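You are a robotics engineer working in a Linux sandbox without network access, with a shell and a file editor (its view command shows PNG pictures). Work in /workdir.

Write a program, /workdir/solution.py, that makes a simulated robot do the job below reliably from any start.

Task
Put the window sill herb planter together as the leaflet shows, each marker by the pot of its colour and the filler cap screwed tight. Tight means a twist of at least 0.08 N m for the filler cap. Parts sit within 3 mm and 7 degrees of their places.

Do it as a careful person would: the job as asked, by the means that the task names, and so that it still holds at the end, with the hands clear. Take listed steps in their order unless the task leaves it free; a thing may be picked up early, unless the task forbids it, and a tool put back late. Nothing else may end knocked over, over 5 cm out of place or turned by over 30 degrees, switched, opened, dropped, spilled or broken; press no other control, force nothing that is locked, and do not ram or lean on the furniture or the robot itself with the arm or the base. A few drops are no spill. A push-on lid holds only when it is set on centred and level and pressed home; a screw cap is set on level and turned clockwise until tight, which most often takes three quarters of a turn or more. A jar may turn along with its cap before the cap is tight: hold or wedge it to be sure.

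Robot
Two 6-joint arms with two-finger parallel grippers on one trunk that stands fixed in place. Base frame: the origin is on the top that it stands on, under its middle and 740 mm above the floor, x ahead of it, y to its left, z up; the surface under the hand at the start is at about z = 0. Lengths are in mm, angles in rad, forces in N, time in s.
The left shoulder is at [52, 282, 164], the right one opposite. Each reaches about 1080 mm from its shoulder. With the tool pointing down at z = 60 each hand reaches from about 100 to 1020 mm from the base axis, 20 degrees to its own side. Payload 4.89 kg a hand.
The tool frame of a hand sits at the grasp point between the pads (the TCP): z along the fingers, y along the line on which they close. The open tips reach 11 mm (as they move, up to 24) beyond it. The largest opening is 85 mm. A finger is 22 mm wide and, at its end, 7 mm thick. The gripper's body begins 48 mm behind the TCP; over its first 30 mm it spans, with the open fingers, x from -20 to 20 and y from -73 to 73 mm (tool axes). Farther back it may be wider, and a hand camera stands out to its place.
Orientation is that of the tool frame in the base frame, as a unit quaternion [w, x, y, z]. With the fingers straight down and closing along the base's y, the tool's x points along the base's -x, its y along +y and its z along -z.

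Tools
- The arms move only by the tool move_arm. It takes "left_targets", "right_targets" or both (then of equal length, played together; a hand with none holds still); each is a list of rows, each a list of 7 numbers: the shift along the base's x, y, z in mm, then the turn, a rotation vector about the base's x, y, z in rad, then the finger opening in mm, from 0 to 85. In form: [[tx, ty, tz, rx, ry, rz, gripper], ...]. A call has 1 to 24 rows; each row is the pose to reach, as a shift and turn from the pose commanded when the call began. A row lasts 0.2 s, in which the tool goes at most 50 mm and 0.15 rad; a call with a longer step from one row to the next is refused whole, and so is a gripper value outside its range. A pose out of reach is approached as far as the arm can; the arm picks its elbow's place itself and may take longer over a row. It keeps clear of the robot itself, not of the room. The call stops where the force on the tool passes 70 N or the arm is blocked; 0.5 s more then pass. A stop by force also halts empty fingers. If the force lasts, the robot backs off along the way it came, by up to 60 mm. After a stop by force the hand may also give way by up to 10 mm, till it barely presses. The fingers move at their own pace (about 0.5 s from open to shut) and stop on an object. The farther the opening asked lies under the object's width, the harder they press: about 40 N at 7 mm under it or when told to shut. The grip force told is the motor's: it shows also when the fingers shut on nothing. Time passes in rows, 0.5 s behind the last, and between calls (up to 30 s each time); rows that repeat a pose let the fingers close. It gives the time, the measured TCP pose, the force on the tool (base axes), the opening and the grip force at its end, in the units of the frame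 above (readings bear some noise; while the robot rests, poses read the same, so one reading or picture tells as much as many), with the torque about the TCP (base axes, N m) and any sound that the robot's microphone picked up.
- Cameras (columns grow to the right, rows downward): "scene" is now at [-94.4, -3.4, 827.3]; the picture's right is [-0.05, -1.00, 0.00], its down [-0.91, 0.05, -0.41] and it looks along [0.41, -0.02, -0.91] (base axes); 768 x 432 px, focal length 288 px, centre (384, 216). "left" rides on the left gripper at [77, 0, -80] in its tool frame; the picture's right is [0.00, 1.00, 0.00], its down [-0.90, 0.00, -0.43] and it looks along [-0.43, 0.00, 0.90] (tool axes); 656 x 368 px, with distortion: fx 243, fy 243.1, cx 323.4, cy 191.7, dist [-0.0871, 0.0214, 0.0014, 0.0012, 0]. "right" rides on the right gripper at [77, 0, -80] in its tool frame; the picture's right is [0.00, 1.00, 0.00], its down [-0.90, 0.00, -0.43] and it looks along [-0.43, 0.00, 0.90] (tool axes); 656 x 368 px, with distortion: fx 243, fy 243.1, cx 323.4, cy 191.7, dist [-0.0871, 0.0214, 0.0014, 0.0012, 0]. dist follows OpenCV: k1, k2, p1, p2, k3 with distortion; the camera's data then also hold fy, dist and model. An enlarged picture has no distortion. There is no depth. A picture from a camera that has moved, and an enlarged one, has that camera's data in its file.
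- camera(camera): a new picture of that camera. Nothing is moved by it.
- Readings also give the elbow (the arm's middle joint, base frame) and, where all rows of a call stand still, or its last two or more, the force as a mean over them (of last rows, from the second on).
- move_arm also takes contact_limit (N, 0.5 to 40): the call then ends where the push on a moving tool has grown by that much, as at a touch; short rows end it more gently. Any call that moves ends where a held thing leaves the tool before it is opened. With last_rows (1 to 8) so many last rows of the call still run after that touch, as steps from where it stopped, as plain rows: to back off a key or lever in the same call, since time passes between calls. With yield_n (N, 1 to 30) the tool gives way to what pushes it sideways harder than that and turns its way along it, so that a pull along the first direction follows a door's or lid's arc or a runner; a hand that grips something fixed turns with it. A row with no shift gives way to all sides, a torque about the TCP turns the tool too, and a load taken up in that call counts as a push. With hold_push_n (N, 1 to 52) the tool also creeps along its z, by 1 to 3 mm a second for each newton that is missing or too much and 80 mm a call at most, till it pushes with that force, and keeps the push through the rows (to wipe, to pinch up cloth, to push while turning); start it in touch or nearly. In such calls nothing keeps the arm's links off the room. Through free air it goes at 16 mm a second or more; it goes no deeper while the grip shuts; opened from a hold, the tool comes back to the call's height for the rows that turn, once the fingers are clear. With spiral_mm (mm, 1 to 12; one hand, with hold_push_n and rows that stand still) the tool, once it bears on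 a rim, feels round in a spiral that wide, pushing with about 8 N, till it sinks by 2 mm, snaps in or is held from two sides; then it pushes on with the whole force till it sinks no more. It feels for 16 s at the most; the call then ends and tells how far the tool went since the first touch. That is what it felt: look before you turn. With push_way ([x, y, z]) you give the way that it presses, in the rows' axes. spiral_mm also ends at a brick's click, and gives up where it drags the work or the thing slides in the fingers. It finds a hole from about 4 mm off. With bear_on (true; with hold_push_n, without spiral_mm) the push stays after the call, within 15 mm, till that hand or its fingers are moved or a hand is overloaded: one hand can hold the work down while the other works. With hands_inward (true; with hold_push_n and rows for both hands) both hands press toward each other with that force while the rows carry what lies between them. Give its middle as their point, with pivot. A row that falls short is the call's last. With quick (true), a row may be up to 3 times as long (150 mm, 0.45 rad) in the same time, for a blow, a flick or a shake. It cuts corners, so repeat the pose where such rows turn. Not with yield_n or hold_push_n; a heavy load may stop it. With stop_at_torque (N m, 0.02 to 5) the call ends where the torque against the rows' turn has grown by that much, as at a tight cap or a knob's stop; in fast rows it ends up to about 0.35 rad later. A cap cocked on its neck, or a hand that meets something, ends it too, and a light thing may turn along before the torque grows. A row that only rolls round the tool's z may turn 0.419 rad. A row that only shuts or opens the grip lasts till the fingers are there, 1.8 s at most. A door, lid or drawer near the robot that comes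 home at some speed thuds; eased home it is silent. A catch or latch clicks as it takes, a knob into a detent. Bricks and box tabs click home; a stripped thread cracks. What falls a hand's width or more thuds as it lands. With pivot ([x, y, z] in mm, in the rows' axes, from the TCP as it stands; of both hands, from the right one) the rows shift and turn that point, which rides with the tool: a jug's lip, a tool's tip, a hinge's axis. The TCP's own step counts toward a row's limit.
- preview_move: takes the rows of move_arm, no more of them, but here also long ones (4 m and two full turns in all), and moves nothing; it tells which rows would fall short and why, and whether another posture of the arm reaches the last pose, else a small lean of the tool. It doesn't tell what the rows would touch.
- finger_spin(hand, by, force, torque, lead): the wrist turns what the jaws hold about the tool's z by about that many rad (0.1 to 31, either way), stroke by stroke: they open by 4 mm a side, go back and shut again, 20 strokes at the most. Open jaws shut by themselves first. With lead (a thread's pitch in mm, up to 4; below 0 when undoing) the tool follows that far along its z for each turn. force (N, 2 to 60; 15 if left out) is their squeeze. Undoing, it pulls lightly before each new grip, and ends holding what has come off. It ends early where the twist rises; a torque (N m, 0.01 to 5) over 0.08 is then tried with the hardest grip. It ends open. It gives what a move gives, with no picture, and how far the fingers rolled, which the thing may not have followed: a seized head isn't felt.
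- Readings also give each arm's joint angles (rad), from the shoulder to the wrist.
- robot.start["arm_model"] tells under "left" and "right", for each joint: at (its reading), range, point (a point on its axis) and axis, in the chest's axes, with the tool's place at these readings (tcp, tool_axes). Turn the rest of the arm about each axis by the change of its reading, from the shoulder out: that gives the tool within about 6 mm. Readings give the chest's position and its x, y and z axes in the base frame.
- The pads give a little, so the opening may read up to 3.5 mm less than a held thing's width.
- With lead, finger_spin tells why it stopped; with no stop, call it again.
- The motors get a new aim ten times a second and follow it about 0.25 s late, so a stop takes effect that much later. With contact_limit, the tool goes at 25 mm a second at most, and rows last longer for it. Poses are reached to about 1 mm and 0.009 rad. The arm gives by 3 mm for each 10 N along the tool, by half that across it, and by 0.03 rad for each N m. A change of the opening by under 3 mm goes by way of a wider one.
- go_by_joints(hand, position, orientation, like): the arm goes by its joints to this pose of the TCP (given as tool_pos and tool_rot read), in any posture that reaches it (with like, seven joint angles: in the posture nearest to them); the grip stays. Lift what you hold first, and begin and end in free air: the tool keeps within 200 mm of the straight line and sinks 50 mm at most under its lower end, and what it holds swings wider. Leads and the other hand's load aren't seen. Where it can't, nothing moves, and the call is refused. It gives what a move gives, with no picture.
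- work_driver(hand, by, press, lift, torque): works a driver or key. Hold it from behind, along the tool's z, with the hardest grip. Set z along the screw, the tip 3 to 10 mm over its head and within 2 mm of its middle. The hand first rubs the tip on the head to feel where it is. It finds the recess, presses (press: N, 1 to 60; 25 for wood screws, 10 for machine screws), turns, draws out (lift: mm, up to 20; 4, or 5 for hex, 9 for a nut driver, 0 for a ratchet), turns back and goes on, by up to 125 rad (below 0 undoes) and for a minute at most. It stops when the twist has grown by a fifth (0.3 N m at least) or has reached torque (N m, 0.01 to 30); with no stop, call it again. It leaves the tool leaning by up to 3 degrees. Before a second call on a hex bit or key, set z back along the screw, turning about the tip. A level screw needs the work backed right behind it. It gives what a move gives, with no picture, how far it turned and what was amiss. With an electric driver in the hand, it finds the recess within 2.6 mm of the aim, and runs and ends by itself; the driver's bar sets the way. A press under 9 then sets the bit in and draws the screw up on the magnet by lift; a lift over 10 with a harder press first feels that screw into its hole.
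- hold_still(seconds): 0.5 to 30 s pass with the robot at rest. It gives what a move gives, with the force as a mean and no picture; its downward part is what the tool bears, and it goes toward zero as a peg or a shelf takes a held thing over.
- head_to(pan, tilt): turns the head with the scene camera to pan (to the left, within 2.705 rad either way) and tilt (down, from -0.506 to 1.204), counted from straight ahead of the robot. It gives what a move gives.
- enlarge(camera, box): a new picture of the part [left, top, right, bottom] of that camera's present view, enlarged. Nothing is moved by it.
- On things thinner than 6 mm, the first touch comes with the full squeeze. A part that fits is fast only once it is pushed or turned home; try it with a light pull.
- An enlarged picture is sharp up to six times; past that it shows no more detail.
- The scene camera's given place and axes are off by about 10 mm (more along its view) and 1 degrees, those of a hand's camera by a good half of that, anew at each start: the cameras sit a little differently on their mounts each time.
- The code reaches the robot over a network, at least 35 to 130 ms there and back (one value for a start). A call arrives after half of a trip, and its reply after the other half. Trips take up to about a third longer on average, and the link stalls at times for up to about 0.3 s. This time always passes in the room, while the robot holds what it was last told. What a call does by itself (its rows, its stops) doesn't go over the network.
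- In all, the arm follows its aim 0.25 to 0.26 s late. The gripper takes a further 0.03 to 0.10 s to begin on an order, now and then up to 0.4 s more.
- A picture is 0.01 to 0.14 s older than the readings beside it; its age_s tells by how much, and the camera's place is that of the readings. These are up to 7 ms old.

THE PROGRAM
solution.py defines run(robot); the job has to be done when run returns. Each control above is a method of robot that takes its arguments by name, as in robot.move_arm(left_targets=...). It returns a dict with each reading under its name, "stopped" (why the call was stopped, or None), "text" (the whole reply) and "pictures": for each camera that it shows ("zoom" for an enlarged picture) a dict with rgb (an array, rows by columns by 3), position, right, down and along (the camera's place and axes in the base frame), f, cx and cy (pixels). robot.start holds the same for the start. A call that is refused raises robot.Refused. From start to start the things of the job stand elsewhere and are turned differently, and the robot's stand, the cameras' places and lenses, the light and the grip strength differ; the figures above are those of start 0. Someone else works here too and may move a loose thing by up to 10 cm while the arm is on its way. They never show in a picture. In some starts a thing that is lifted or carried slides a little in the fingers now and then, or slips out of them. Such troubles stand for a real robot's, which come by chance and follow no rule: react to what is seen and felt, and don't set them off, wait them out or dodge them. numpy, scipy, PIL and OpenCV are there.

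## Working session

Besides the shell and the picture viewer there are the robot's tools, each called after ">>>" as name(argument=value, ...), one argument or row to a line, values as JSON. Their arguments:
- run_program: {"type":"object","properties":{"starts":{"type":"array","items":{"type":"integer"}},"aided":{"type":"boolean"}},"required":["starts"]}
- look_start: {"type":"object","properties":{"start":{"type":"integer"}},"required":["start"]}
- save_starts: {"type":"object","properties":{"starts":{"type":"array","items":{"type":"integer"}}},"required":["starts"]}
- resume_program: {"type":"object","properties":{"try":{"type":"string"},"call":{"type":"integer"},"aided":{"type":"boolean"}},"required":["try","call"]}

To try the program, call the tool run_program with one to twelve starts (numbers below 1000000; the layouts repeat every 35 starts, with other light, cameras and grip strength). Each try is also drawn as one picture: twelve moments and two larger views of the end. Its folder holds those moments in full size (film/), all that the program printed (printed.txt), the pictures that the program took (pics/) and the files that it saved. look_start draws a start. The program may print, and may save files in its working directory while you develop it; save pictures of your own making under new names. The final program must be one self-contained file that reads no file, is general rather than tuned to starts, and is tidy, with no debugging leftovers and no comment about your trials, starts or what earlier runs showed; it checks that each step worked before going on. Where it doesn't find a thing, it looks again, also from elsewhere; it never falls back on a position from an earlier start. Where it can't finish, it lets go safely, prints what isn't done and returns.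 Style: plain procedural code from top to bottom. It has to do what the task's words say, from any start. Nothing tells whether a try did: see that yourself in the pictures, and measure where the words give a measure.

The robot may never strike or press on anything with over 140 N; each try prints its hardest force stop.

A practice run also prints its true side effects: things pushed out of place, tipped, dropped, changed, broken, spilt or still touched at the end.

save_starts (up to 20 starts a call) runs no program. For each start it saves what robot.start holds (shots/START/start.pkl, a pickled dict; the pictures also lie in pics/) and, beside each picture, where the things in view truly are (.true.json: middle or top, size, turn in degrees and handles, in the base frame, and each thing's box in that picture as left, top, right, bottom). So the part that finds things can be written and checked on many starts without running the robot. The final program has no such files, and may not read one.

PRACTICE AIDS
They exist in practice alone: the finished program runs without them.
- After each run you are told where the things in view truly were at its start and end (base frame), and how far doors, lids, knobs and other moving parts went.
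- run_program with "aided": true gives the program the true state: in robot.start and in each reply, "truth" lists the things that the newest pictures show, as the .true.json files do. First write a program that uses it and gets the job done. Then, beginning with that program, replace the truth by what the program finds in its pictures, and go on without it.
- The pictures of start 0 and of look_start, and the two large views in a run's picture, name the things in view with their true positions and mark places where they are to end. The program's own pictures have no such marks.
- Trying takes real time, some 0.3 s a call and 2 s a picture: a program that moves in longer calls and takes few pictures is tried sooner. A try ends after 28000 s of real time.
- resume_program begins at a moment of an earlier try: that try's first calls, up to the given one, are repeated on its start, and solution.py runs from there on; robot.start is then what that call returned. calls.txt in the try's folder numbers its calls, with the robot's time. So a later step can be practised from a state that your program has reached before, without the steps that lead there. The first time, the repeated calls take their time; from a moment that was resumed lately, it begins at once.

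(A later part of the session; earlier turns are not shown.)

```bash
cd /workdir && cat src/b_vision.py
```

```text
# ---------------------------------------------------------------- pictures

TABLE_COLOUR = np.array([74.0, 101.0, 132.0])
WHOLE_VIEW = [0, 0, 656, 368]


def tone(rgb, name):
    """How much each pixel, balanced on the table's colour, is of the named kind (about 0 to 1)."""
    red, green, blue = (rgb[..., channel] + 5 for channel in range(3))
    warm, cool = np.log(red / green), np.log(blue / green)
    if name == "bright":
        return red / 200
    if name == "glossy":
        return blue / 200
    if name == "lit":
        return np.log(green) / 2
    if name == "black":
        return ramp(blue, 55, 25)
    if name == "dark":
        return ramp(blue, 130, 40)
    if name == "white":
        return ramp(red, 50, 90) * ramp(warm, -0.24, -0.14) * ramp(cool, -0.22, -0.12) * ramp(cool, 0.22, 0.12)
    if name == "wood":
        return ramp(warm - cool, -0.1, 0.25) * ramp(red, 40, 80)
    if name == "tan":
        return ramp(warm - cool, -0.5, 0.6)
    if name == "pale":
        return ramp(cool - warm, -0.2, 0.25)
    if name == "mint":
        return ramp(cool, 0.22, 0.1) * ramp(warm, -0.06, -0.14) * ramp(green, 100, 135)
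    if name == "bluish":
        return ramp(cool - warm, -0.3, 1.2)
    if name == "blue":
        return ramp(cool - warm, 0.2, 1.2)
    if name == "red":
        return ramp(warm, 0.2, 0.5) * ramp(cool, 0.45, 0.25)
    if name == "green":
        return ramp(warm, -0.15, -0.4) * ramp(cool, 0.05, -0.25)
    if name == "purple":
        return ramp(warm, -0.22, 0.0) * ramp(cool, 0.15, 0.38)
    if name == "yellow":
        return ramp(cool + warm, -0.25, -0.55) * ramp(warm, -0.35, -0.15) * ramp(cool, -0.3, -0.55)
    if name == "yellowish":
        return ramp(cool, 0.0, -0.9) * ramp(warm, -0.35, -0.15)
    return ramp(warm, -0.14, -0.22) * ramp(warm, -0.6, -0.5) * ramp(cool, 0.1, 0.17) * ramp(cool, 0.5, 0.42)


def camera_frame(picture):
    axes, _, back = np.linalg.svd(np.column_stack([picture["right"], picture["down"], picture["along"]]))
    frame = pose_at(*picture["position"])
    frame[:3, :3] = axes @ back
    return frame


def new_shot(hand, picture, tool_pose, opening):
    return dict(hand=hand, frame=camera_frame(picture), f=picture["f"], tool=tool_pose, opening=opening,
                centre=np.array([picture["cx"], picture["cy"]]) - 0.5,
                rgb=(picture["rgb"] * now.gain.get(hand, 1)).astype(np.float32))


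def balance(hand, shots):
    """Sets the camera's gain so that the table has its usual colour in these shots and in later ones."""
    spots = np.array([[x, y, 0] for x in range(0, 480, 6) for y in range(-400, 400, 6)])
    views = [(shot, project(shot, spots)) for shot in shots]
    colours = np.vstack([sample(shot["rgb"], pixels[lookup(free_view(shot), pixels)]) for shot, pixels in views])
    colours = colours[colours.max(axis=1) < 248] + 5
    bluish = np.log(colours[:, 2] / colours[:, 0])
    now.gain[hand] = TABLE_COLOUR / (np.median(colours[abs(bluish - np.percentile(bluish, 75)) < 0.12], axis=0) - 5)
    for shot in shots:
        shot["rgb"] *= now.gain[hand]


def eye(shot):
    return shot["frame"] @ now.mount[shot["hand"]]


def project(shot, points):
    seen = apply(inverse(eye(shot)), points)
    return shot["f"] * seen[..., :2] / np.maximum(seen[..., 2:], 5) + shot["centre"]


def sample(image, pixels):
    grid = pixels.astype(np.float32).reshape(-1, pixels.shape[-2] if pixels.ndim > 2 else 1, 2)
    values = cv2.remap(image, grid, None, cv2.INTER_LINEAR, borderMode=cv2.BORDER_REPLICATE)
    return values.reshape(pixels.shape[:-1] + image.shape[2:])


def lookup(mask, pixels):
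    """The mask at these pixels; False outside of the picture."""
    column, row = np.moveaxis(np.rint(pixels).astype(int), -1, 0)
    inside = (column >= 0) & (column < mask.shape[1]) & (row >= 0) & (row < mask.shape[0])
    return inside & (mask[row * inside, column * inside] > 0)


def paint(mask, shot, points, value, rim=0):
    """Fills the outline of a convex piece, widened by rim pixels."""
    outline = cv2.convexHull(np.rint(project(shot, points).clip(-9000, 9000)).astype(np.int32))
    cv2.fillConvexPoly(mask, outline, value)
    if rim >= 1:
        cv2.polylines(mask, [outline], True, value, int(2 * rim))
    return mask


def free_view(shot):
    """Where the hand's own fingers leave the view free."""
    mask = np.ones(shot["rgb"].shape[:2], np.uint8)
    slack = np.array([[-1, 0, -1], [1, 0, 1]]) if shot["hand"] in now.calibrated else np.array([[-7], [7]])
    for box in hand_boxes(shot["opening"] + 1)[:9]:
        paint(mask, shot, apply(shot["tool"], box_corners(box + slack)), 0)
    return mask


# ---------------------------------------------------------------- fitting a shape to pictures

def silhouette(part, shot):
    """Points on the part's silhouette, and the way out of it in the picture."""
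    solids = pieces(part)
    outlines = [project(shot, solid) for solid in solids]
    hulls = [cv2.convexHull(pixels.astype(np.float32), returnPoints=False).ravel() for pixels in outlines]
    points, ways = [], []
    for index in range(len(shape_of(part)["body"])):
        solid, pixels, hull = solids[index], outlines[index], hulls[index]
        others = [outlines[k][hulls[k]].astype(np.float32) for k in range(len(solids)) if k != index]
        sides = pixels[np.roll(hull, -1)] - pixels[hull]
        lengths = np.linalg.norm(sides, axis=1)
        count = 64 if np.ptp(solid, axis=0).max() < 150 else 160
        along = (np.arange(count) + 0.5) / count * lengths.sum()
        side = np.searchsorted(np.cumsum(lengths), along)
        share = (np.cumsum(lengths)[side] - along) / lengths[side]
        spots = solid[hull[side]] * share[:, None] + solid[np.roll(hull, -1)[side]] * (1 - share[:, None])
        outward = sides[side, ::-1] * [1, -1] / lengths[side, None]
        bare = [all(cv2.pointPolygonTest(other, tuple(pixel), False) < 0 for other in others)
                for pixel in project(shot, spots) + outward * 0.5]
        points.append(spots[bare])
        ways.append(outward[bare])
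    return np.vstack(points), np.vstack(ways)


def sharp_edges(part, shot):
    """Points on the part's sharp edges, and the way off the material in the picture."""
    edges, pose = shape_of(part)["edges"][0], part["pose"]
    points = apply(pose, edges[:, :3])
    pixels = project(shot, points)
    along = project(shot, apply(pose, edges[:, :3] + np.cross(edges[:, 3:], [0, 0, 0.1]))) - pixels
    outward = along[:, ::-1] * [1, -1] / (np.linalg.norm(along, axis=1, keepdims=True) + 1e-9)
    facing = (eye(shot)[:3, 3] - points) @ pose[:3, 2] > 15
    return points[facing], outward[facing]


def cover(part, shot):
    """For each pixel, the height of what stands before the part there."""
    top = np.where(free_view(shot) > 0, -1000, 1000).astype(np.float32)
    solids = [solid for other in now.parts if other is not part.get("self", part) and other["pose"] is not None
              for solid in pieces(other)]
    for solid in solids:
        height = solid[:, 2].max()
        if height < eye(shot)[2, 3] - 20:
            top = np.maximum(top, paint(np.full_like(top, -1000), shot, solid, height))
    return top


def measure_edges(part, shot, top, reach):
    """Seeks the picture's edges within reach of the shape's.

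    Gives the shape's points, the normals of the planes through the camera and the edges found,
    each point's distance from its plane in mm and in pixels, and how many points were in view."""
    shape, camera = shape_of(part), eye(shot)
    groups = [(*silhouette(part, shot), shape["colour"])] if shape["body"] else []
    if "edges" in shape:
        groups.append((*sharp_edges(part, shot), shape["edges"][1]))
    found, in_view = [], 0
    for points, outward, colour in groups:
        pixels = project(shot, points)
        shown = lookup(np.ones_like(top[6:, 6:]), pixels - 3)
        if shown.any():
            shown &= sample(top, pixels) < points[:, 2] + 3
        if not shown.any():
            continue
        points, outward, pixels = points[shown], outward[shown], pixels[shown]
        in_view += len(points)
        scale = shot["f"] / np.median(apply(inverse(camera), points)[:, 2])
        span = max(reach * scale, 2.5)
        step = max(span / 14, 0.4)
        half = max(2, round(max(1.2, 0.3 * scale) / step))
        offsets = np.arange(-round(span / step) - 2 * half, round(span / step) + 2 * half + 1) * step
        profile = sample(shot["rgb"], pixels[:, None] + outward[:, None] * offsets[:, None])
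        level = tone(profile, colour)
        fall = level[:, :-4 * half] + level[:, half:-3 * half] - level[:, 3 * half:-half] - level[:, 4 * half:]
        change = sum(np.linalg.norm(profile[:, 2 * half - k:-2 * half - k] - profile[:, 2 * half + k:len(offsets) - 2 * half + k], axis=2)
                     for k in range(1, half + 1))
        strength = change * np.sqrt(np.maximum(fall, 0))
        rows, best = np.arange(len(points)), strength[:, 1:-1].argmax(axis=1) + 1
        before, peak, after = (strength[rows, best + k] for k in (-1, 0, 1))
        real = (peak >= np.maximum(before, after)) & (fall[rows, best] > 0.2)
        offset = offsets[best + 2 * half] + step * 0.5 * (before - after) / np.minimum(before - 2 * peak + after, -1e-6)
        line = np.column_stack([outward * shot["f"], -((pixels - shot["centre"]) * outward).sum(axis=1) - offset])
        normals = line / np.linalg.norm(line, axis=1, keepdims=True) @ camera[:3, :3].T
        miss = ((points - camera[:3, 3]) * normals).sum(axis=1)
        found.append(np.column_stack([points, normals, miss, offset])[real])
    found = np.vstack(found + [np.zeros((0, 8))])
    return found[:, :3], found[:, 3:6], found[:, 6], found[:, 7], in_view


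def sensitivity(points, normals, frame):
    """How the points' distances change with a small twist in the frame."""
    return np.hstack([normals @ frame[:3, :3], np.cross(points - frame[:3, 3], normals) @ frame[:3, :3]])


def robust_step(rows, miss, spread, so_far, scale, trust=500.0):
    """The step that best removes the misses, where each unknown is likely to stay within its spread."""
    step, prior = np.zeros(len(spread)), 1 / (np.asarray(spread) + 1e-6) ** 2
    for _ in range(5):
        weighted = rows.T * trust / max(len(miss), 1) / (1 + ((miss + rows @ step) / scale) ** 2)
        step = -np.linalg.solve(weighted @ rows + np.diag(prior), weighted @ miss + prior * so_far)
    return step


def fit(part, shots, spread, frame=None, reach=10, start=None):
    """The pose in which the part matches the shots best, and the share of its outline that agrees.

    The spread tells how freely it may shift and turn along the axes of the frame. A seventh
    unknown lets blur widen the whole outline, so that this is not taken for nearness."""
    trial = dict(part, self=part.get("self", part), pose=part["pose"] if start is None else start)
    frame = pose_at(*trial["pose"][:3, 3]) if frame is None else frame
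    covers, so_far = [cover(trial, shot) for shot in shots], np.zeros(7)
    for span in [r for r in (18, 14, 10, 7, 5, 3.5, 2.5) if r <= reach] + [1.8, 1.2, 1.2]:
        found = [measure_edges(trial, shot, top, span) for shot, top in zip(shots, covers)]
        points, normals, miss, pixels = (np.concatenate([f[k] for f in found]) for k in range(4))
        rows = np.column_stack([sensitivity(points, normals, frame), np.ones(len(miss))])
        step = robust_step(rows, miss + so_far[6], [*spread, 0.3], so_far, max(span / 5, 0.3))
        trial["pose"] = frame @ twist(step[:6]) @ inverse(frame) @ trial["pose"]
        frame, so_far = frame @ twist(step[:6]), so_far + step
    agree = np.sum((abs(miss) < 0.7) | (abs(pixels) < 1))
    return trial["pose"], agree / max(sum(f[4] for f in found), 40)


def best_fit(part, shot, spread, frame=None, reach=10):
    """The best of several fits that seek ever farther from the expected pose."""
    best = fit(part, [shot], spread, frame, 1)
    for span in (3.5, 7, 14):
        if span <= reach and best[1] < 0.9:
            pose = fit(part, [shot], spread, frame, span)[0]
            pose, quality = fit(part, [shot], spread, None if frame is None else pose @ inverse(part["pose"]) @ frame, 2.5, pose)
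            best = (pose, quality) if quality > best[1] + 0.03 else best
    return best


def best_attitude(part, shots):
    """The pose that matches the shots best, of all in which the part may stand, lean or lie near its present one."""
    best, to_middle = (part["pose"], 0), pose_at(*-middle_of(dict(part, pose=np.eye(4))))
    turns = [pose_at(yaw=yaw) @ twist([0, 0, 0, tilt, 0, 0]) for tilt in (0.1, 0.55, 1.0, 1.45) for yaw in YAWS[::2]]
    for reach in (18, 10):
        middle = pose_at(*middle_of(dict(part, pose=best[0])))
        starts = [best[0]] + [middle @ turn @ to_middle for turn in turns]
        fits = [fit(part, shots, [10, 10, 10, 0.3, 0.3, 0.3], middle, reach, start) for start in starts]
        best = max(fits, key=lambda result: result[1])
    return best


def fit_mount(hand, lid, shots):
    """Finds how the camera sits on its hand, along with the lid's place, from views out of several sides."""
    spread = [9, 9, 0, 0, 0, 0.1] + [6] * 3 + [0.02] * 3 + [0.5]
    views = [fit(lid, [shot], [20, 20, 8, 0.02, 0.02, 0.1], reach=14)[0] for shot in shots]
    so_far = np.zeros(13)
    anchors = [apply(inverse(eye(shot)) @ view, LID_EDGES[::5, :3]) for shot, view in zip(shots, views)]
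    for span in (0, 0, 0, 3.5, 2.5, 1.8, 1.2, 1.2):
        rows, misses = [], []
        for shot, anchor in zip(shots, anchors):
            if span:
                points, normals, miss = measure_edges(lid, shot, cover(lid, shot), span)[:3]
            else:
                points = np.tile(apply(lid["pose"], LID_EDGES[::5, :3]), (2, 1))
                normals = np.vstack([np.cross(anchor, axis) for axis in np.eye(3)[:2]]) @ eye(shot)[:3, :3].T
                normals /= np.linalg.norm(normals, axis=1, keepdims=True)
                miss = ((points - eye(shot)[:3, 3]) * normals).sum(axis=1)
            blur = apply(inverse(eye(shot)), points)[:, 2:] / shot["f"] * (span > 0)
            rows.append(np.hstack([sensitivity(points, normals, lid["pose"]), -sensitivity(points, normals, eye(shot)), blur]))
            misses.append(miss + blur[:, 0] * so_far[12])
        step = robust_step(np.vstack(rows), np.concatenate(misses), spread, so_far, max(span / 6, 0.25) if span else 5, 5000)
        so_far += step
        lid["pose"] = lid["pose"] @ twist(step[:6])
        now.mount[hand] = now.mount[hand] @ twist(step[6:12])
    return min(fit(lid, [shot], np.zeros(6), reach=1)[1] for shot in shots)


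# ---------------------------------------------------------------- searching the table

CELL, MAP_X, MAP_Y = 3.0, np.arange(-90, 720, 3.0), np.arange(-600, 690, 3.0)
MAP = np.stack(np.meshgrid(MAP_X, MAP_Y, indexing="ij"), axis=-1)
ROOM_X, ROOM_Y, ROOM_Z = np.arange(-200, 851, 10), np.arange(-700, 751, 10), np.arange(10, 281, 10)


def overhead(shots, colour, z, hidden):
    """A map of how much the shots show of the colour at height z, leaving out the hidden parts."""
    total, weights = np.zeros(MAP.shape[:2]), np.zeros(MAP.shape[:2])
    spots = np.dstack([MAP, np.full(MAP.shape[:2], z)])
    for shot in shots:
        level = tone(shot["rgb"], colour).astype(np.float32)
        for part in hidden:
            for solid in pieces(part):
                paint(level, shot, solid, 0.4 if colour == "blue" else 0, rim=2)
        pixels, ray = project(shot, spots), eye(shot)[:3, 3] - spots
        weight = lookup(free_view(shot), pixels) * (ray[..., 2] / np.linalg.norm(ray, axis=2)) ** 4
        total += weight * sample(level, pixels)
        weights += weight
    return (total / (weights + 0.05)).astype(np.float32)


def stencil(kind, attitude):
    """Weights that favour the part's plan and the lack of its colour around it."""
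    size = 2 * int(np.ptp(skin(dict(kind=kind, pose=attitude))[:, :2], axis=0).max() * 0.55 / CELL + 8) + 1
    inside = np.zeros((size, size), np.uint8)
    for solid in SHAPES[kind]["body"] or SHAPES[kind]["extra"]:
        plan = apply(attitude, solid)[:, 1::-1] / CELL + size // 2
        cv2.fillConvexPoly(inside, cv2.convexHull(np.rint(plan * 16).astype(np.int32)), 1, shift=4)
    if kind == "cup" and attitude[2, 2] > 0.9:
        inside = cv2.erode(inside, cv2.getStructuringElement(cv2.MORPH_ELLIPSE, (5, 5)))
    around = cv2.dilate(inside, cv2.getStructuringElement(cv2.MORPH_ELLIPSE, (11, 11))) - inside
    weights = inside / inside.sum() - around / around.sum()
    if kind == "lid":
        holes = np.zeros_like(inside)
        for x in HERB_X.values():
            middle = apply(attitude, [x, POT_Y, 0])[1::-1] / CELL + size // 2
            cv2.circle(holes, tuple(np.rint(middle).astype(int).tolist()), round(20 / CELL), 1, -1)
        weights = weights / 2 + (inside - holes) / (inside - holes).sum() / 2 - holes / holes.sum() / 2
    return weights.astype(np.float32)


def candidates(part, shots, attitudes, colour, z, support=None, count=5):
    """The likeliest poses of the part on the table or on top of the support, each with its score."""
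    hidden = [other for other in now.parts if other is not part and other["pose"] is not None
              and other is not support and (support is None or other["kind"] != "trough")]
    level = overhead(shots, colour, z, hidden)
    best, choice = np.full(level.shape, -1, np.float32), np.zeros(level.shape, int)
    for index, attitude in enumerate(attitudes):
        score = cv2.filter2D(level, -1, stencil(part["kind"], attitude), borderType=cv2.BORDER_CONSTANT)
        choice[score > best] = index
        best = np.maximum(best, score)
    if support is not None:
        plan = apply(inverse(support["pose"]), np.dstack([MAP, np.zeros(level.shape)]))[..., :2]
        best[(abs(plan) > own_skin(support)[:, :2].max(axis=0)).any(axis=2)] = -1
    found = []
    for _ in range(count):
        cell = np.unravel_index(best.argmax(), best.shape)
        found.append((best[cell], shifted(attitudes[choice[cell]], *MAP[cell])))
        best[np.linalg.norm(MAP - MAP[cell], axis=2) < 45] = -1
    return found


def carve(shots):
    """The height up to which the shots leave room for something unknown, in cells of 10 mm."""
    spots = np.stack(np.meshgrid(ROOM_X, ROOM_Y, ROOM_Z, indexing="ij"), axis=-1).astype(np.float32)
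    filled = np.ones(spots.shape[:3], bool)
    for shot in shots:
        clear = (tone(cv2.blur(shot["rgb"], (3, 3)), "table") > 0.4).astype(np.uint8)
        for part in now.parts:
            for solid in pieces(part) if part["pose"] is not None else []:
                paint(clear, shot, solid, 1, rim=5)
        clear = cv2.morphologyEx(clear, cv2.MORPH_OPEN, np.ones((4, 4), np.uint8))
        filled &= ~lookup(clear * free_view(shot), project(shot, spots))
    return (np.cumprod(filled, axis=2) * ROOM_Z).max(axis=2).astype(np.float32)
```

```bash
cd /workdir && cat src/c_motion.py
```

```text
# ---------------------------------------------------------------- moving

POINTING_DOWN = np.diag([-1.0, 1.0, -1.0, 1.0])
SIDE = {"left": 1, "right": -1}
OTHER = {"left": "right", "right": "left"}
ARM_BASE = {hand: np.array([60.0, 420.0 * side]) for hand, side in SIDE.items()}
MAST = np.array([10.0, 0.0])
WRIST = (0, 0, -242)


def note(reply):
    """Keeps a reply's readings and lets carried parts follow their carriers."""
    now.readings.update(reply)
    follow_carriers()
    return reply


def follow_carriers():
    for part in now.parts:
        carrier = part["carrier"]
        if carrier is not None:
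            base = tool(carrier) if in_hand(part) else carrier["pose"]
            part["pose"] = None if base is None else base @ part["offset"]


def attach(part, carrier, offset=None):
    part.update(carrier=carrier, offset=offset)
    follow_carriers()


def held_by(hand):
    return next((part for part in now.parts if part["carrier"] == hand), None)


def in_hand(part):
    return isinstance(part["carrier"], str)


def tool(hand):
    pose = pose_at(*now.readings[hand + "_tool_pos"])
    pose[:3, :3] = Rotation.from_quat(np.roll(now.readings[hand + "_tool_rot"], -1)).as_matrix()
    return pose


def opening_of(hand):
    return now.readings[hand + "_width"]


def hand_pose(point, yaw, lean=0.0):
    """The tool pointing down; at yaw 0 its camera is on the robot's side, and a lean moves the wrist away from it."""
    return pose_at(*point, yaw) @ twist([0, 0, 0, 0, lean, 0]) @ POINTING_DOWN


def heading(pose):
    return np.arctan2(-pose[0, 1], pose[1, 1])


def wrist_spot(hand, pose):
    return apply(pose, WRIST)[:2] - ARM_BASE[hand]


def middle_yaw(hand, pose):
    """The yaw at which the last joint stands in the middle of its range."""
    x, y = wrist_spot(hand, pose)
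    return np.arctan2(y, x) + SIDE[hand] * np.arcsin(134 / max(np.hypot(x, y), 200))


def wrist_turn(hand, pose):
    return wrap(heading(pose) - middle_yaw(hand, pose))


def between(hand, first, last, stride=45.0):
    """Poses from the first to the last, turning the way that the wrist has room for."""
    yaws = [middle_yaw(hand, pose) + wrist_turn(hand, pose) for pose in (first, last)]
    leans = [turn_between(POINTING_DOWN, pose_at(yaw=-yaw) @ pose) for yaw, pose in zip(yaws, (first, last))]
    ends = np.array([[*pose[:3, 3], yaw, *lean] for pose, yaw, lean in zip((first, last), yaws, leans)])
    turn = abs(yaws[1] - yaws[0]) + np.linalg.norm(leans[1] - leans[0])
    count = max(1, int(np.ceil(max(distance(first, last) / stride, turn / 0.14))))
    return [pose_at(*row[:4]) @ twist([0, 0, 0, *row[4:]]) @ POINTING_DOWN for row in np.linspace(*ends, count + 1)[1:]]


def rows_for(hand, poses):
    rows, turn = [], np.zeros(3)
    for pose in poses:
        short = turn_between(now.aim[hand], pose)
        long = short * (1 - 2 * np.pi / max(np.linalg.norm(short), 1e-9))
        turn = short if np.linalg.norm(short - turn) < np.linalg.norm(long - turn) + 1e-6 or not short.any() else long
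        rows.append([float(value) for value in (*(pose[:3, 3] - now.aim[hand][:3, 3]), *turn, now.grip[hand])])
    return rows


def in_reach(hand, poses):
    keys = [poses[int(round(index))] for index in np.linspace(0, len(poses) - 1, min(len(poses), 24))]
    return "every row is in reach" in now.robot.preview_move(**{hand + "_targets": rows_for(hand, keys)})["text"]


def follow(hand, poses, **options):
    """Moves through the poses; tells whether it was stopped on the way."""
    for first in range(0, len(poses), 21):
        stretch = poses[first:first + 21]
        reply = note(now.robot.move_arm(**{hand + "_targets": rows_for(hand, stretch)}, **options))
        off = distance(tool(hand), stretch[-1]) + 150 * np.linalg.norm(turn_between(tool(hand), stretch[-1]))
        now.aim[hand] = tool(hand) if reply["stopped"] or off > 7 or "hold_push_n" in options else stretch[-1]
        check_hold(hand)
        if reply["stopped"]:
            return True
        if off > 15 and "hold_push_n" not in options:
            raise Trouble(f"the {hand} hand fell short of its way")
    return False


def check_hold(hand):
    part = held_by(hand)
    if part is not None and opening_of(hand) < 2.5:
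        attach(part, None)
        part["pose"] = None
        raise Trouble(f"the {part['kind']} left the fingers")


def move(hand, poses):
    if follow(hand, poses):
        raise Trouble(f"the {hand} hand was stopped: {now.readings['stopped']}")


def set_grip(hand, opening):
    now.grip[hand] = opening
    follow(hand, [now.aim[hand]] * 2)


def rise(hand, height):
    move(hand, between(hand, now.aim[hand], shifted(now.aim[hand], z=height)))


def feel_down(hand, depth, force, stride=4.0):
    """Lowers the hand by the depth or until it touches; tells whether it touched."""
    poses = between(hand, now.aim[hand], shifted(now.aim[hand], z=-depth), stride)
    return follow(hand, poses, contact_limit=force)


def settle(hand, goal, point=(0, 0, 0), within=0.6):
    """Moves to the goal, then corrects until a point of the tool frame is where the goal puts it."""
    move(hand, between(hand, now.aim[hand], goal, stride=25))
    correct(hand, goal, point, within)


def correct(hand, goal, point=(0, 0, 0), within=0.6):
    for _ in range(3):
        miss = apply(goal, point) - apply(tool(hand), point)
        if abs(miss[:2]).max() < within and abs(miss[2]) < 2 * within:
            return
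        move(hand, [shifted(now.aim[hand], *miss)])


def skyline(skipped):
    """The height of everything on the table, widened by a safety margin."""
    height = now.unknown.copy()
    for part in now.parts:
        if part["pose"] is not None and part is not skipped and not in_hand(part):
            points = skin(part)
            np.maximum.at(height, room_cells(points), points[:, 2])
    return cv2.dilate(height, cv2.getStructuringElement(cv2.MORPH_ELLIPSE, (7, 7)))


def room_cells(points):
    return tuple(np.clip(np.rint((points[..., k] - axis[0]) / 10).astype(int), 0, len(axis) - 1)
                 for k, axis in enumerate((ROOM_X, ROOM_Y)))


def route(hand, goal, stops=()):
    """Poses up from where the hand is, over everything on the way, past the stops and down to the goal."""
    start, load = now.aim[hand], held_by(hand)
    bulk = [box_corners(box) for box in hand_boxes(opening_of(hand) if load else now.grip[hand])]
    bulk = np.vstack(bulk + ([apply(load["offset"], own_skin(load)[::3])] if load else []))
    stops = [shifted(stop, z=-stop[2, 3]) for stop in (start, *stops, goal)]
    across = [pose for first, last in zip(stops, stops[1:]) for pose in between(hand, first, last)]
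    swept = np.array([apply(pose, bulk) for pose in stops[:1] + across])
    level = max((np.maximum(skyline(load)[room_cells(swept)], 115) + 20 - swept[..., 2]).max(), goal[2, 3])
    up = between(hand, start, shifted(stops[0], z=level)) if start[2, 3] < level - 1 else []
    heights = np.linspace(max(start[2, 3], level), level, len(across) + 1)[1:]
    corners = [start] + up + [shifted(pose, z=z) for pose, z in zip(across, heights)] + [goal]
    return [pose for first, last in zip(corners, corners[1:]) for pose in between(hand, first, last, stride=48)]


def intrusion(hand, poses, part):
    """How deeply the held part cuts into the room that the mast and the arms' shoulders need."""
    load, depth = apply(part["offset"], own_skin(part)[::3]), 0.0
    for pose in poses:
        pans = {hand: middle_yaw(hand, pose), OTHER[hand]: middle_yaw(OTHER[hand], now.aim[OTHER[hand]])}
        posts = [MAST] + [ARM_BASE[arm] + out * SIDE[arm] * np.array([np.sin(pan), -np.cos(pan)])
                          for arm, pan in pans.items() for out in (0, 70, 140)]
        depth += max(90 - np.linalg.norm(apply(pose, load)[:, None, :2] - posts, axis=2).min(), 0)
    return depth


def leans_out(pose):
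    """Tells whether the wrist leans away from the robot into room that was not seen to be free."""
    wrist = apply(pose, WRIST)
    return wrist[0] > max(pose[0, 3] + 30, 450) and skyline(None)[room_cells(wrist)] >= ROOM_Z[-1]


def open_route(hand, goal):
    """A route to the goal that the arm can follow, or None; a long load is turned where it has room."""
    if leans_out(goal):
        return None
    detour = [hand_pose([350, 130 * SIDE[hand], 0], heading(goal))]
    turn_in_the_middle = [hand_pose([330, 0, 0], heading(pose)) for pose in (now.aim[hand], goal)]
    routes = (route(hand, goal, stops) for stops in ([], detour, turn_in_the_middle))
    load = held_by(hand)
    if load is not None and load["kind"] == "lid":
        routes = sorted(routes, key=lambda poses: intrusion(hand, poses, load))
    return next((poses for poses in routes if in_reach(hand, poses)), None)


def travel(hand, goal):
    make_room_for(hand)
    poses = open_route(hand, goal)
    if poses is None:
        raise Trouble(f"the {hand} arm finds no way")
    now.busy.add(hand)
    move(hand, poses)


def make_room_for(hand):
    for other in now.busy - {hand}:
        park(other)


def park(hand):
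    rest = hand_pose([350, 470 * SIDE[hand], 340], 0)
    move(hand, open_route(hand, rest) or route(hand, rest))
    now.busy.discard(hand)


def obstacles_near(point, skipped):
    """Clouds of points on the things round a point, each with how much a touch would matter."""
    solid = now.unknown[..., None] >= ROOM_Z
    inner = cv2.erode(solid.astype(np.uint8), np.ones((3, 3), np.uint8)) & np.roll(solid, -1, axis=2)
    unknown = np.argwhere(solid & (inner == 0)) * 10.0 + [ROOM_X[0], ROOM_Y[0], 10]
    clouds = [(unknown, 0.3)] + [(skin(part), 1.0) for part in now.parts if part["pose"] is not None and part is not skipped]
    clouds = [(cloud[np.linalg.norm(cloud[:, :2] - point[:2], axis=1) < 230], weight) for cloud, weight in clouds]
    return [(cloud.astype(np.float32), weight) for cloud, weight in clouds if len(cloud)]


def crowding(pose, opening, obstacles):
    """A cost that grows as the hand in this pose comes close to things, or its body to the table."""
    boxes = hand_boxes(opening)
    middles, halves = boxes.mean(axis=1), (boxes[:, 1] - boxes[:, 0]) / 2
    cost = 6 * max(8 - (apply(pose, middles[8:])[:, 2] - halves[8:] @ abs(pose[2, :3])).min(), 0)
    for cloud, weight in obstacles:
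        points = apply(inverse(pose), cloud)
        points = points[(abs(points[:, 0]) < 115) & (abs(points[:, 1]) < 95) & (points[:, 2] < 45)]
        if len(points):
            gaps = abs(points[:, None] - middles) - halves
            gap = (np.linalg.norm(np.maximum(gaps, 0), axis=2) + np.minimum(gaps.max(axis=2), 0)).min()
            cost += weight * (max(16 - gap, 0) ** 2 / 25 + 6 * max(3 - gap, 0))
    return cost


def strain(hand, pose):
    """A cost that grows as the pose comes close to the limits of the arm."""
    reach = np.linalg.norm(wrist_spot(hand, pose))
    turn = abs(wrist_turn(hand, pose))
    across = max(-SIDE[hand] * apply(pose, WRIST)[1] - 100, 0)
    return turn ** 2 / 3 + 300 * max(turn - 2.7, 0) + max(275 - reach, 0) ** 2 / 100 + max(reach - 500, 0) / 20 + across / 4


def shoot(hand, points=None):
    """A picture from the hand's camera, enlarged on the points if there are any."""
    box = WHOLE_VIEW
    if points is not None:
        lens = now.lens[hand]
        seen = apply(inverse(tool(hand) @ lens["place"] @ now.mount[hand]), points)
        flat = (seen[:, :2] / np.maximum(seen[:, 2:], 20)).clip(-1.5, 1.5)
        spread = (flat ** 2).sum(axis=1, keepdims=True)
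        pixels = flat * (1 + lens["dist"][0] * spread + lens["dist"][1] * spread ** 2) * lens["f"] + [lens["cx"], lens["cy"]]
        low = (pixels.min(axis=0) - 10).clip(0, [546, 298])
        box = [int(value) for value in (*low, *np.maximum(pixels.max(axis=0) + 10, low + [110, 70]).clip(0, [656, 368]))]
    reply = note(now.robot.enlarge(camera=hand, box=box))
    return new_shot(hand, reply["pictures"]["zoom"], tool(hand), opening_of(hand))


def surroundings(part, margin):
    """The corners of a box round the part."""
    points = skin(part)
    return box_corners(np.array([points.min(axis=0) - [margin, margin, 0], points.max(axis=0) + [margin, margin, 0]]))
```

```bash
cd /workdir && sed -n 1,340p src/d_job.py
```

```text
# ---------------------------------------------------------------- finding the parts

LOOKOUTS = {"right": ((400, -300, 1.57), (330, -60, 1.57), (330, -60, 2.9)),
            "left": ((400, 330, -1.57), (330, 250, 0.0), (330, 130, -2.4))}

# The colour to look for from above, the height at which it shows, the height of the
# part's own origin, and in how many steps of 5 degrees the part's looks repeat.
SIGNS = {"lid": ("wood", 13, 13, 72), "trough": ("white", 60, 0, 36), "holder": ("wood", 26, 0, 36),
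         "cap": ("blue", 12, 0, 1), "chives pot": ("yellow", 52, 0, 1), "sage pot": ("purple", 56, 0, 1),
         "basil pot": ("green", 56, 0, 1), "cup": ("black", 57, 0, 1)}
FALLEN_COLOURS = {"cap": "blue", "tube": "mint", "stick": "red", "cup": "dark",
                  "basil": "green", "sage": "purple", "chives": "yellow"}


def part_of(kind):
    return next(part for part in now.parts if part["kind"] == kind)


def base_of(part):
    return part_of("trough" if part["kind"] == "lid" else "lid")


def on_table(part):
    """How freely a part may shift and turn on a level surface."""
    return [8, 8, 0, 0, 0, 0.1 if has_sides(part) or askew(part) else 0]


def has_sides(part):
    return part["kind"] in ("lid", "trough", "holder") or "marker" in part["kind"]


def survey():
    """Pictures of the whole table from above, taken by the hands that are empty."""
    shots = []
    for hand, lookouts in LOOKOUTS.items():
        if held_by(hand) is None:
            now.grip[hand] = 0
            for x, y, yaw in lookouts:
                travel(hand, hand_pose([x, y, 380], yaw))
                shots.append(shoot(hand))
            if hand not in now.gain:
                balance(hand, shots[-3:])
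    return shots


def best_views(part, shots, spread, reach=14):
    """The part's pose in the shot that agrees best, and how well the two best shots agree."""
    views = sorted((fit(part, [shot], spread, reach=reach) for shot in shots), key=lambda view: -view[1])
    return views[0][0], (views[0][1] + views[1][1]) / 2


def place(part, pose):
    part["pose"] = pose
    follow_carriers()


def standing_guesses(part, shots):
    """Where the part may stand upright: for each place a rank, how well the shots agree, and the pose."""
    colour, z, origin, turns = SIGNS[part["kind"]]
    if part["seated"]:
        z = origin = LID_TOP
    attitudes = [pose_at(z=origin, yaw=step * np.pi / 36) for step in range(turns)]
    guesses = []
    for score, start in candidates(part, shots, attitudes, colour, z):
        place(part, start)
        pose, quality = best_views(part, shots, on_table(part))
        if part["kind"] == "holder":
            pose, quality = max((stocked(part, pose @ pose_at(yaw=yaw), shots) for yaw in (0, np.pi)), key=lambda way: way[1])
        if score > 0.03:
            guesses.append((score ** (3 if part["kind"] in ("lid", "trough") else 0.5) * quality, quality, pose))
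    return guesses


def fallen_guesses(part, shots):
    """Where the part may stand or lie after a fall: on the table, on the lid or on the holder."""
    lid, holder = part_of("lid"), part_of("holder")
    supports = [(None, 0)] + [(other, top) for other, top in ((lid, LID_TOP), (holder, 28))
                              if other["pose"] is not None and (other is holder or other["seated"])]
    colour, lying = FALLEN_COLOURS[part["kind"].split()[0]], lying_pose(part["kind"])
    guesses = []
    for support, floor in supports:
        for rest, yaws in ((np.eye(4), YAWS[:12 if has_sides(part) else 1]), (lying, YAWS)):
            attitudes = [pose_at(z=floor, yaw=yaw) @ rest for yaw in yaws]
            z = middle_of(dict(part, pose=attitudes[0]))[2]
            for score, start in candidates(part, shots, attitudes, colour, z, support, count=1 if support else 14):
                middle = pose_at(*middle_of(dict(part, pose=start)))
                for turn in (0, np.pi)[:1 + (rest is lying)] if score > 0.1 else ():
                    place(part, middle @ pose_at(yaw=turn) @ inverse(middle) @ start)
                    pose, quality = best_views(part, shots, on_table(part), reach=7)
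                    guesses.append((score ** 0.2 * quality, quality, pose))
    return guesses


def likeliest(part, guesses):
    """The guess of the highest rank, where places count less that a close look has found empty."""
    def trust(pose):
        return 0.5 ** sum(kind == part["kind"] and distance(empty, pose) < 20 for kind, empty in now.found_empty)
    guesses = [(rank * trust(pose), quality * trust(pose), pose) for rank, quality, pose in guesses if quality > 0.35]
    return max(guesses, key=lambda guess: guess[0], default=(0, 0, None))


def pick_out(part, shots):
    """Sets the part's pose to its likeliest place in the shots, or to None."""
    holder, guesses = part_of("holder"), []
    part.update(fallen=False, tried=[])
    place(part, None)
    if part["kind"] in SIGNS:
        guesses = standing_guesses(part, shots)
    elif holder["pose"] is not None:
        place(part, holder["pose"] @ part["socket"])
        quality = max(best_views(part, shots, [2, 2, 0, 0, 0, 0], reach=3.5)[1], 0.4)
        guesses = [(quality, quality, part["pose"])]
    _, quality, pose = likeliest(part, guesses)
    if quality < (0.5 if part["hand"] is None else 0.75) and part["kind"].split()[0] in FALLEN_COLOURS:
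        _, fallen_quality, fallen_pose = likeliest(part, fallen_guesses(part, shots))
        if fallen_quality > quality + 0.15:
            part["fallen"] = True
            return place(part, fallen_pose)
    place(part, pose)
    if part["socket"] is not None and pose is not None:
        attach(part, holder, part["socket"])


def stock():
    """The parts that came in the holder and are neither in a hand nor in their places yet."""
    return [part for part in now.parts if part["socket"] is not None and not part["seated"] and not in_hand(part)]


def stocked(holder, pose, shots):
    """The holder's pose, and how well the coloured parts that should stand in it show there."""
    place(holder, pose)
    trials = [dict(part, self=part, pose=pose @ part["socket"]) for part in stock() if part["kind"] != "tube"]
    return pose, np.mean([best_views(trial, shots, [2, 2, 0, 0, 0, 0], reach=3.5)[1] for trial in trials])


def calibrate(hand):
    """Looks at the lid from three places to learn how the camera sits on the hand."""
    lid, side = part_of("lid"), SIDE[hand]
    x, y = np.clip(lid["pose"][:2, 3] + [40, 0], [260, -140], [330, 140])
    lean = np.clip((x - lid["pose"][0, 3] - 40) / 250, 0, 0.4)
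    shots = []
    for pose in (hand_pose([x, y - 75 * side, 160], 0, lean), hand_pose([x, y + 75 * side, 220], 0, lean),
                 hand_pose([x - 20, y, 190], -1.9 * side)):
        move(hand, between(hand, now.aim[hand], pose)) if shots else travel(hand, pose)
        shots.append(shoot(hand, surroundings(lid, 25)))
    if fit_mount(hand, lid, shots) > 0.65:
        now.calibrated.add(hand)
    else:
        now.mount[hand] = np.eye(4)


def find_parts():
    """Surveys the table and finds every part that stands on it; the first time, also sets up the cameras."""
    shots = survey()
    if len(now.calibrated) < 2:
        pick_out(part_of("lid"), shots)
        for hand in HANDS * 2:
            if hand not in now.calibrated and part_of("lid")["pose"] is not None:
                calibrate(hand)
        if len(now.calibrated) < 2:
            raise Trouble("the lid was not seen well enough")
    whole = len(shots) == 6
    loose = [part for part in now.parts if part["carrier"] is None and (whole or part["pose"] is None)
             and (part["kind"] != "holder" or stock())]
    for part in loose:
        place(part, None)
    for part in loose:
        pick_out(part, shots)
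    if whole:
        now.unknown = carve(shots)


def look_at(hand, part, spread, frame=None, reach=14, least=0.45):
    """Measures the part closely; tells whether it was there."""
    pose, quality = best_fit(part, shoot(hand, surroundings(part, reach)), spread, frame, reach)
    if quality < least:
        return False
    part["pose"] = pose
    if part["carrier"] is not None:
        part["offset"] = inverse(part["carrier"]["pose"]) @ pose
    follow_carriers()
    return True


def give_up_place(part):
    now.found_empty.append((part["kind"], part["pose"]))
    attach(part, None)
    place(part, None)
    raise Trouble(f"the {part['kind']} is no longer where it was seen")


def expect(hand, part):
    """Measures a part that should still be where it was last seen."""
    if not look_at(hand, part, on_table(part)):
        give_up_place(part)


def bring_camera(first_choice, view):
    """Brings a hand to the pose; gives that hand, or None if neither reaches it."""
    for hand in (first_choice, OTHER[first_choice]):
        make_room_for(hand)
        now.grip[hand] = 85
        if open_route(hand, view):
            travel(hand, view)
            return hand
    return None


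def examine(part):
    """Looks at a fallen part from three sides to find how it rests, for it may lean on something."""
    (x, y, z), shots = middle_of(part), []
    for yaw in (0, 1.6, -1.6, 3.1, 0.8, -0.8):
        view = hand_pose([x, y, max(z + 110, 175)], yaw) @ pose_at(x=30)
        hand = bring_camera(HANDS[int(y < 0)], view) if len(shots) < 3 else None
        if hand is not None:
            shots.append(shoot(hand, surroundings(part, 40)))
    pose, quality = best_attitude(part, shots) if len(shots) > 1 else (None, 0)
    if quality < 0.5:
        give_up_place(part)
    # Both faces of a marker look alike; the upper one counts as its front, which the wrist has room to be on.
    place(part, pose @ pose_at(yaw=np.pi * (pose[2, 1] > 0)))


# ---------------------------------------------------------------- picking up

# spots: where the pads meet the part; width: its width there; opening: that of the fingers on their way down;
# bite: how far the fingertips reach past the spot; depth: how far the part sinks into its place;
# hover: from where, counted from its place, both it and the place show well.
HOLDS = {"lid": dict(spots=[(8, POT_Y, -3), (-68, POT_Y, -3)], width=30.3, opening=62, bite=8, depth=7, hover=(0, 25, 125)),
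         "cap": dict(spots=[(0, 0, 10)], width=31, opening=48, bite=7, depth=6),
         "tube": dict(spots=[(0, 0, 68)], width=20.4, opening=38, bite=12, depth=53, hover=(-26, -25, 85)),
         "stick": dict(spots=[(0, 0, 87)], width=12.6, opening=30, bite=9, depth=76),
         "cup": dict(spots=[(0, 0, 52)], width=51.2, opening=68, bite=13, depth=44)}
for herb in HERBS:
    HOLDS[herb + " pot"] = dict(spots=[(0, 0, 57)], width=45.5, opening=62, bite=10 if herb == "chives" else 13, depth=50)
    HOLDS[herb + " marker"] = dict(spots=[(0, 0, 31)], width=34.2, opening=43, bite=10, depth=18)
LEANS = (0, 0.26, -0.26, 0.44, -0.44, 0.6, 0.8)
STEEPEST_LEAN = 1.1


def lowest_tip(pose, width):
    return apply(pose, [[x, 0, fingertip(width)] for x in (-11, 11)])[:, 2].min()


def grasp_pose(part, spot, yaw, lean):
    """The tool's pose for a grip that is given in the part's own frame."""
    hold = HOLDS[part["kind"]]
    pose = part["pose"] @ hand_pose(spot, yaw, lean) @ pose_at(z=hold["bite"] - fingertip(hold["width"]))
    floor = skin(part)[:, 2].min() + (0.5 if askew(part) else 2)
    return shifted(pose, z=max(floor - lowest_tip(pose, hold["width"]), 0))


def grips(part):
    """The yaws and leans in which the part can be gripped."""
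    pose = part["pose"]
    if askew(part):
        up = np.arctan2(pose[2, 1], pose[2, 0])
        yaw = np.copysign(np.pi / 2, up) if has_sides(part) else up
        leans = [max(tilt_of(pose) - slant, 0) for slant in [0.77, 0.57] + [0] * part["fallen"]]
        return [grip for lean in leans for grip in ((yaw, lean), (yaw + np.pi, -lean))]
    x, y = min((pose[:2, 3] - base for base in ARM_BASE.values()), key=np.linalg.norm)
    yaws = (np.pi / 2, -np.pi / 2) if has_sides(part) else YAWS + np.arctan2(y, x) - yaw_of(pose)
    return [(yaw, lean) for yaw in yaws for lean in LEANS]


def seat_pose(part):
    """Where the part belongs, in the base frame."""
    if part["kind"] != "lid":
        return part_of("lid")["pose"] @ part["seat"]
    trough = part_of("trough")["pose"]
    return trough @ pose_at(z=LID_TOP, yaw=0 if np.cos(yaw_of(trough) + 1.05) > 0 else np.pi)


def settings(hand, part, offset):
    """The turns in which the hand may set the part into its place, with their costs, cheapest first."""
    seat = seat_pose(part)
    rim = seat[2, 3] + HOLDS[part["kind"]]["depth"] + 3
    obstacles = [(cloud[(cloud[:, 2] > rim) | (np.linalg.norm(cloud[:, :2] - seat[:2, 3], axis=1) > 65)], weight)
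                 for cloud, weight in obstacles_near(seat[:3, 3], part)]
    facing = yaw_of(seat) + np.pi / 2
    ranked = []
    for turn in [0] if has_sides(part) else YAWS + facing - heading(seat @ inverse(offset)):
        pose = seat @ pose_at(yaw=turn) @ inverse(offset)
        ranked.append((crowding(pose, HOLDS[part["kind"]]["width"] + 9, obstacles) + strain(hand, pose)
                       + 3 * (1 - np.cos(heading(pose) - facing)), turn))
    return sorted(ranked)


def open_setting(hand, part, offset):
    """The cheapest turn in which the arm can bring the part down into its place, or None."""
    for _, turn in settings(hand, part, offset)[:8]:
        if open_route(hand, shifted(seat_pose(part) @ pose_at(yaw=turn) @ inverse(offset), z=5)):
            return turn
    return None


def plan_grasp(part):
    """The hand, spot, yaw and lean that leave the most room at both ends of the part's way.

    A grip that is too steep for putting the part in serves to lay a fallen part down more handily."""
    hold = HOLDS[part["kind"]]
    obstacles = obstacles_near(part["pose"][:3, 3], part)
    plans, setting_costs = [], {}
    for rank, spot in enumerate(hold["spots"]):
        for yaw, lean in grips(part):
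            pose = grasp_pose(part, spot, yaw, lean)
            cost = 25 * abs(lean) + crowding(pose, hold["opening"], obstacles) + 80 * rank
            for hand in HANDS:
                key = (hand, spot, yaw * has_sides(part), lean)
                if key not in setting_costs:
                    offset = inverse(pose) @ part["pose"]
                    setting_costs[key] = 80 if abs(lean) > STEEPEST_LEAN else settings(hand, part, offset)[0][0]
                failures = part["tried"].count(key)
                plans.append((cost + strain(hand, pose) + setting_costs[key] + 10 * failures, key, yaw))
    for _, key, yaw in sorted(plans)[:60]:
        hand, spot, _, lean = key
        make_room_for(hand)
        now.grip[hand] = hold["opening"]
        pose = grasp_pose(part, spot, yaw, lean)
        if open_route(hand, pose) and (abs(lean) > STEEPEST_LEAN
                                       or open_setting(hand, part, inverse(pose) @ part["pose"]) is not None):
            part["tried"].append(key)
            return hand, (spot, yaw, lean)
    raise Trouble(f"no hand reaches the {part['kind']}")


def draw_clear(hand, lid):
    """Draws the lid out from under an arm's shoulder, through free room, before it is lifted high."""
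    start, height = now.aim[hand], skyline(lid)
    load = apply(lid["offset"], own_skin(lid)[::3])
    ways = []
    for reach, yaw in [(0, 0)] + [(reach, yaw) for reach in (30, 60, 90) for yaw in YAWS]:
        goal = shifted(start, reach * np.cos(yaw), reach * np.sin(yaw))
        swept = np.array([apply(pose, load) for pose in [start] + between(hand, start, goal, stride=15)])
        blocked = (height[room_cells(swept)] > swept[..., 2]).sum(axis=1)
        ways.append((intrusion(hand, [goal], lid) + reach / 10 + (blocked.max() - blocked[0]), reach, yaw))
    for _, reach, yaw in sorted(ways)[:6]:
        poses = between(hand, start, shifted(start, reach * np.cos(yaw), reach * np.sin(yaw)), stride=10)
```

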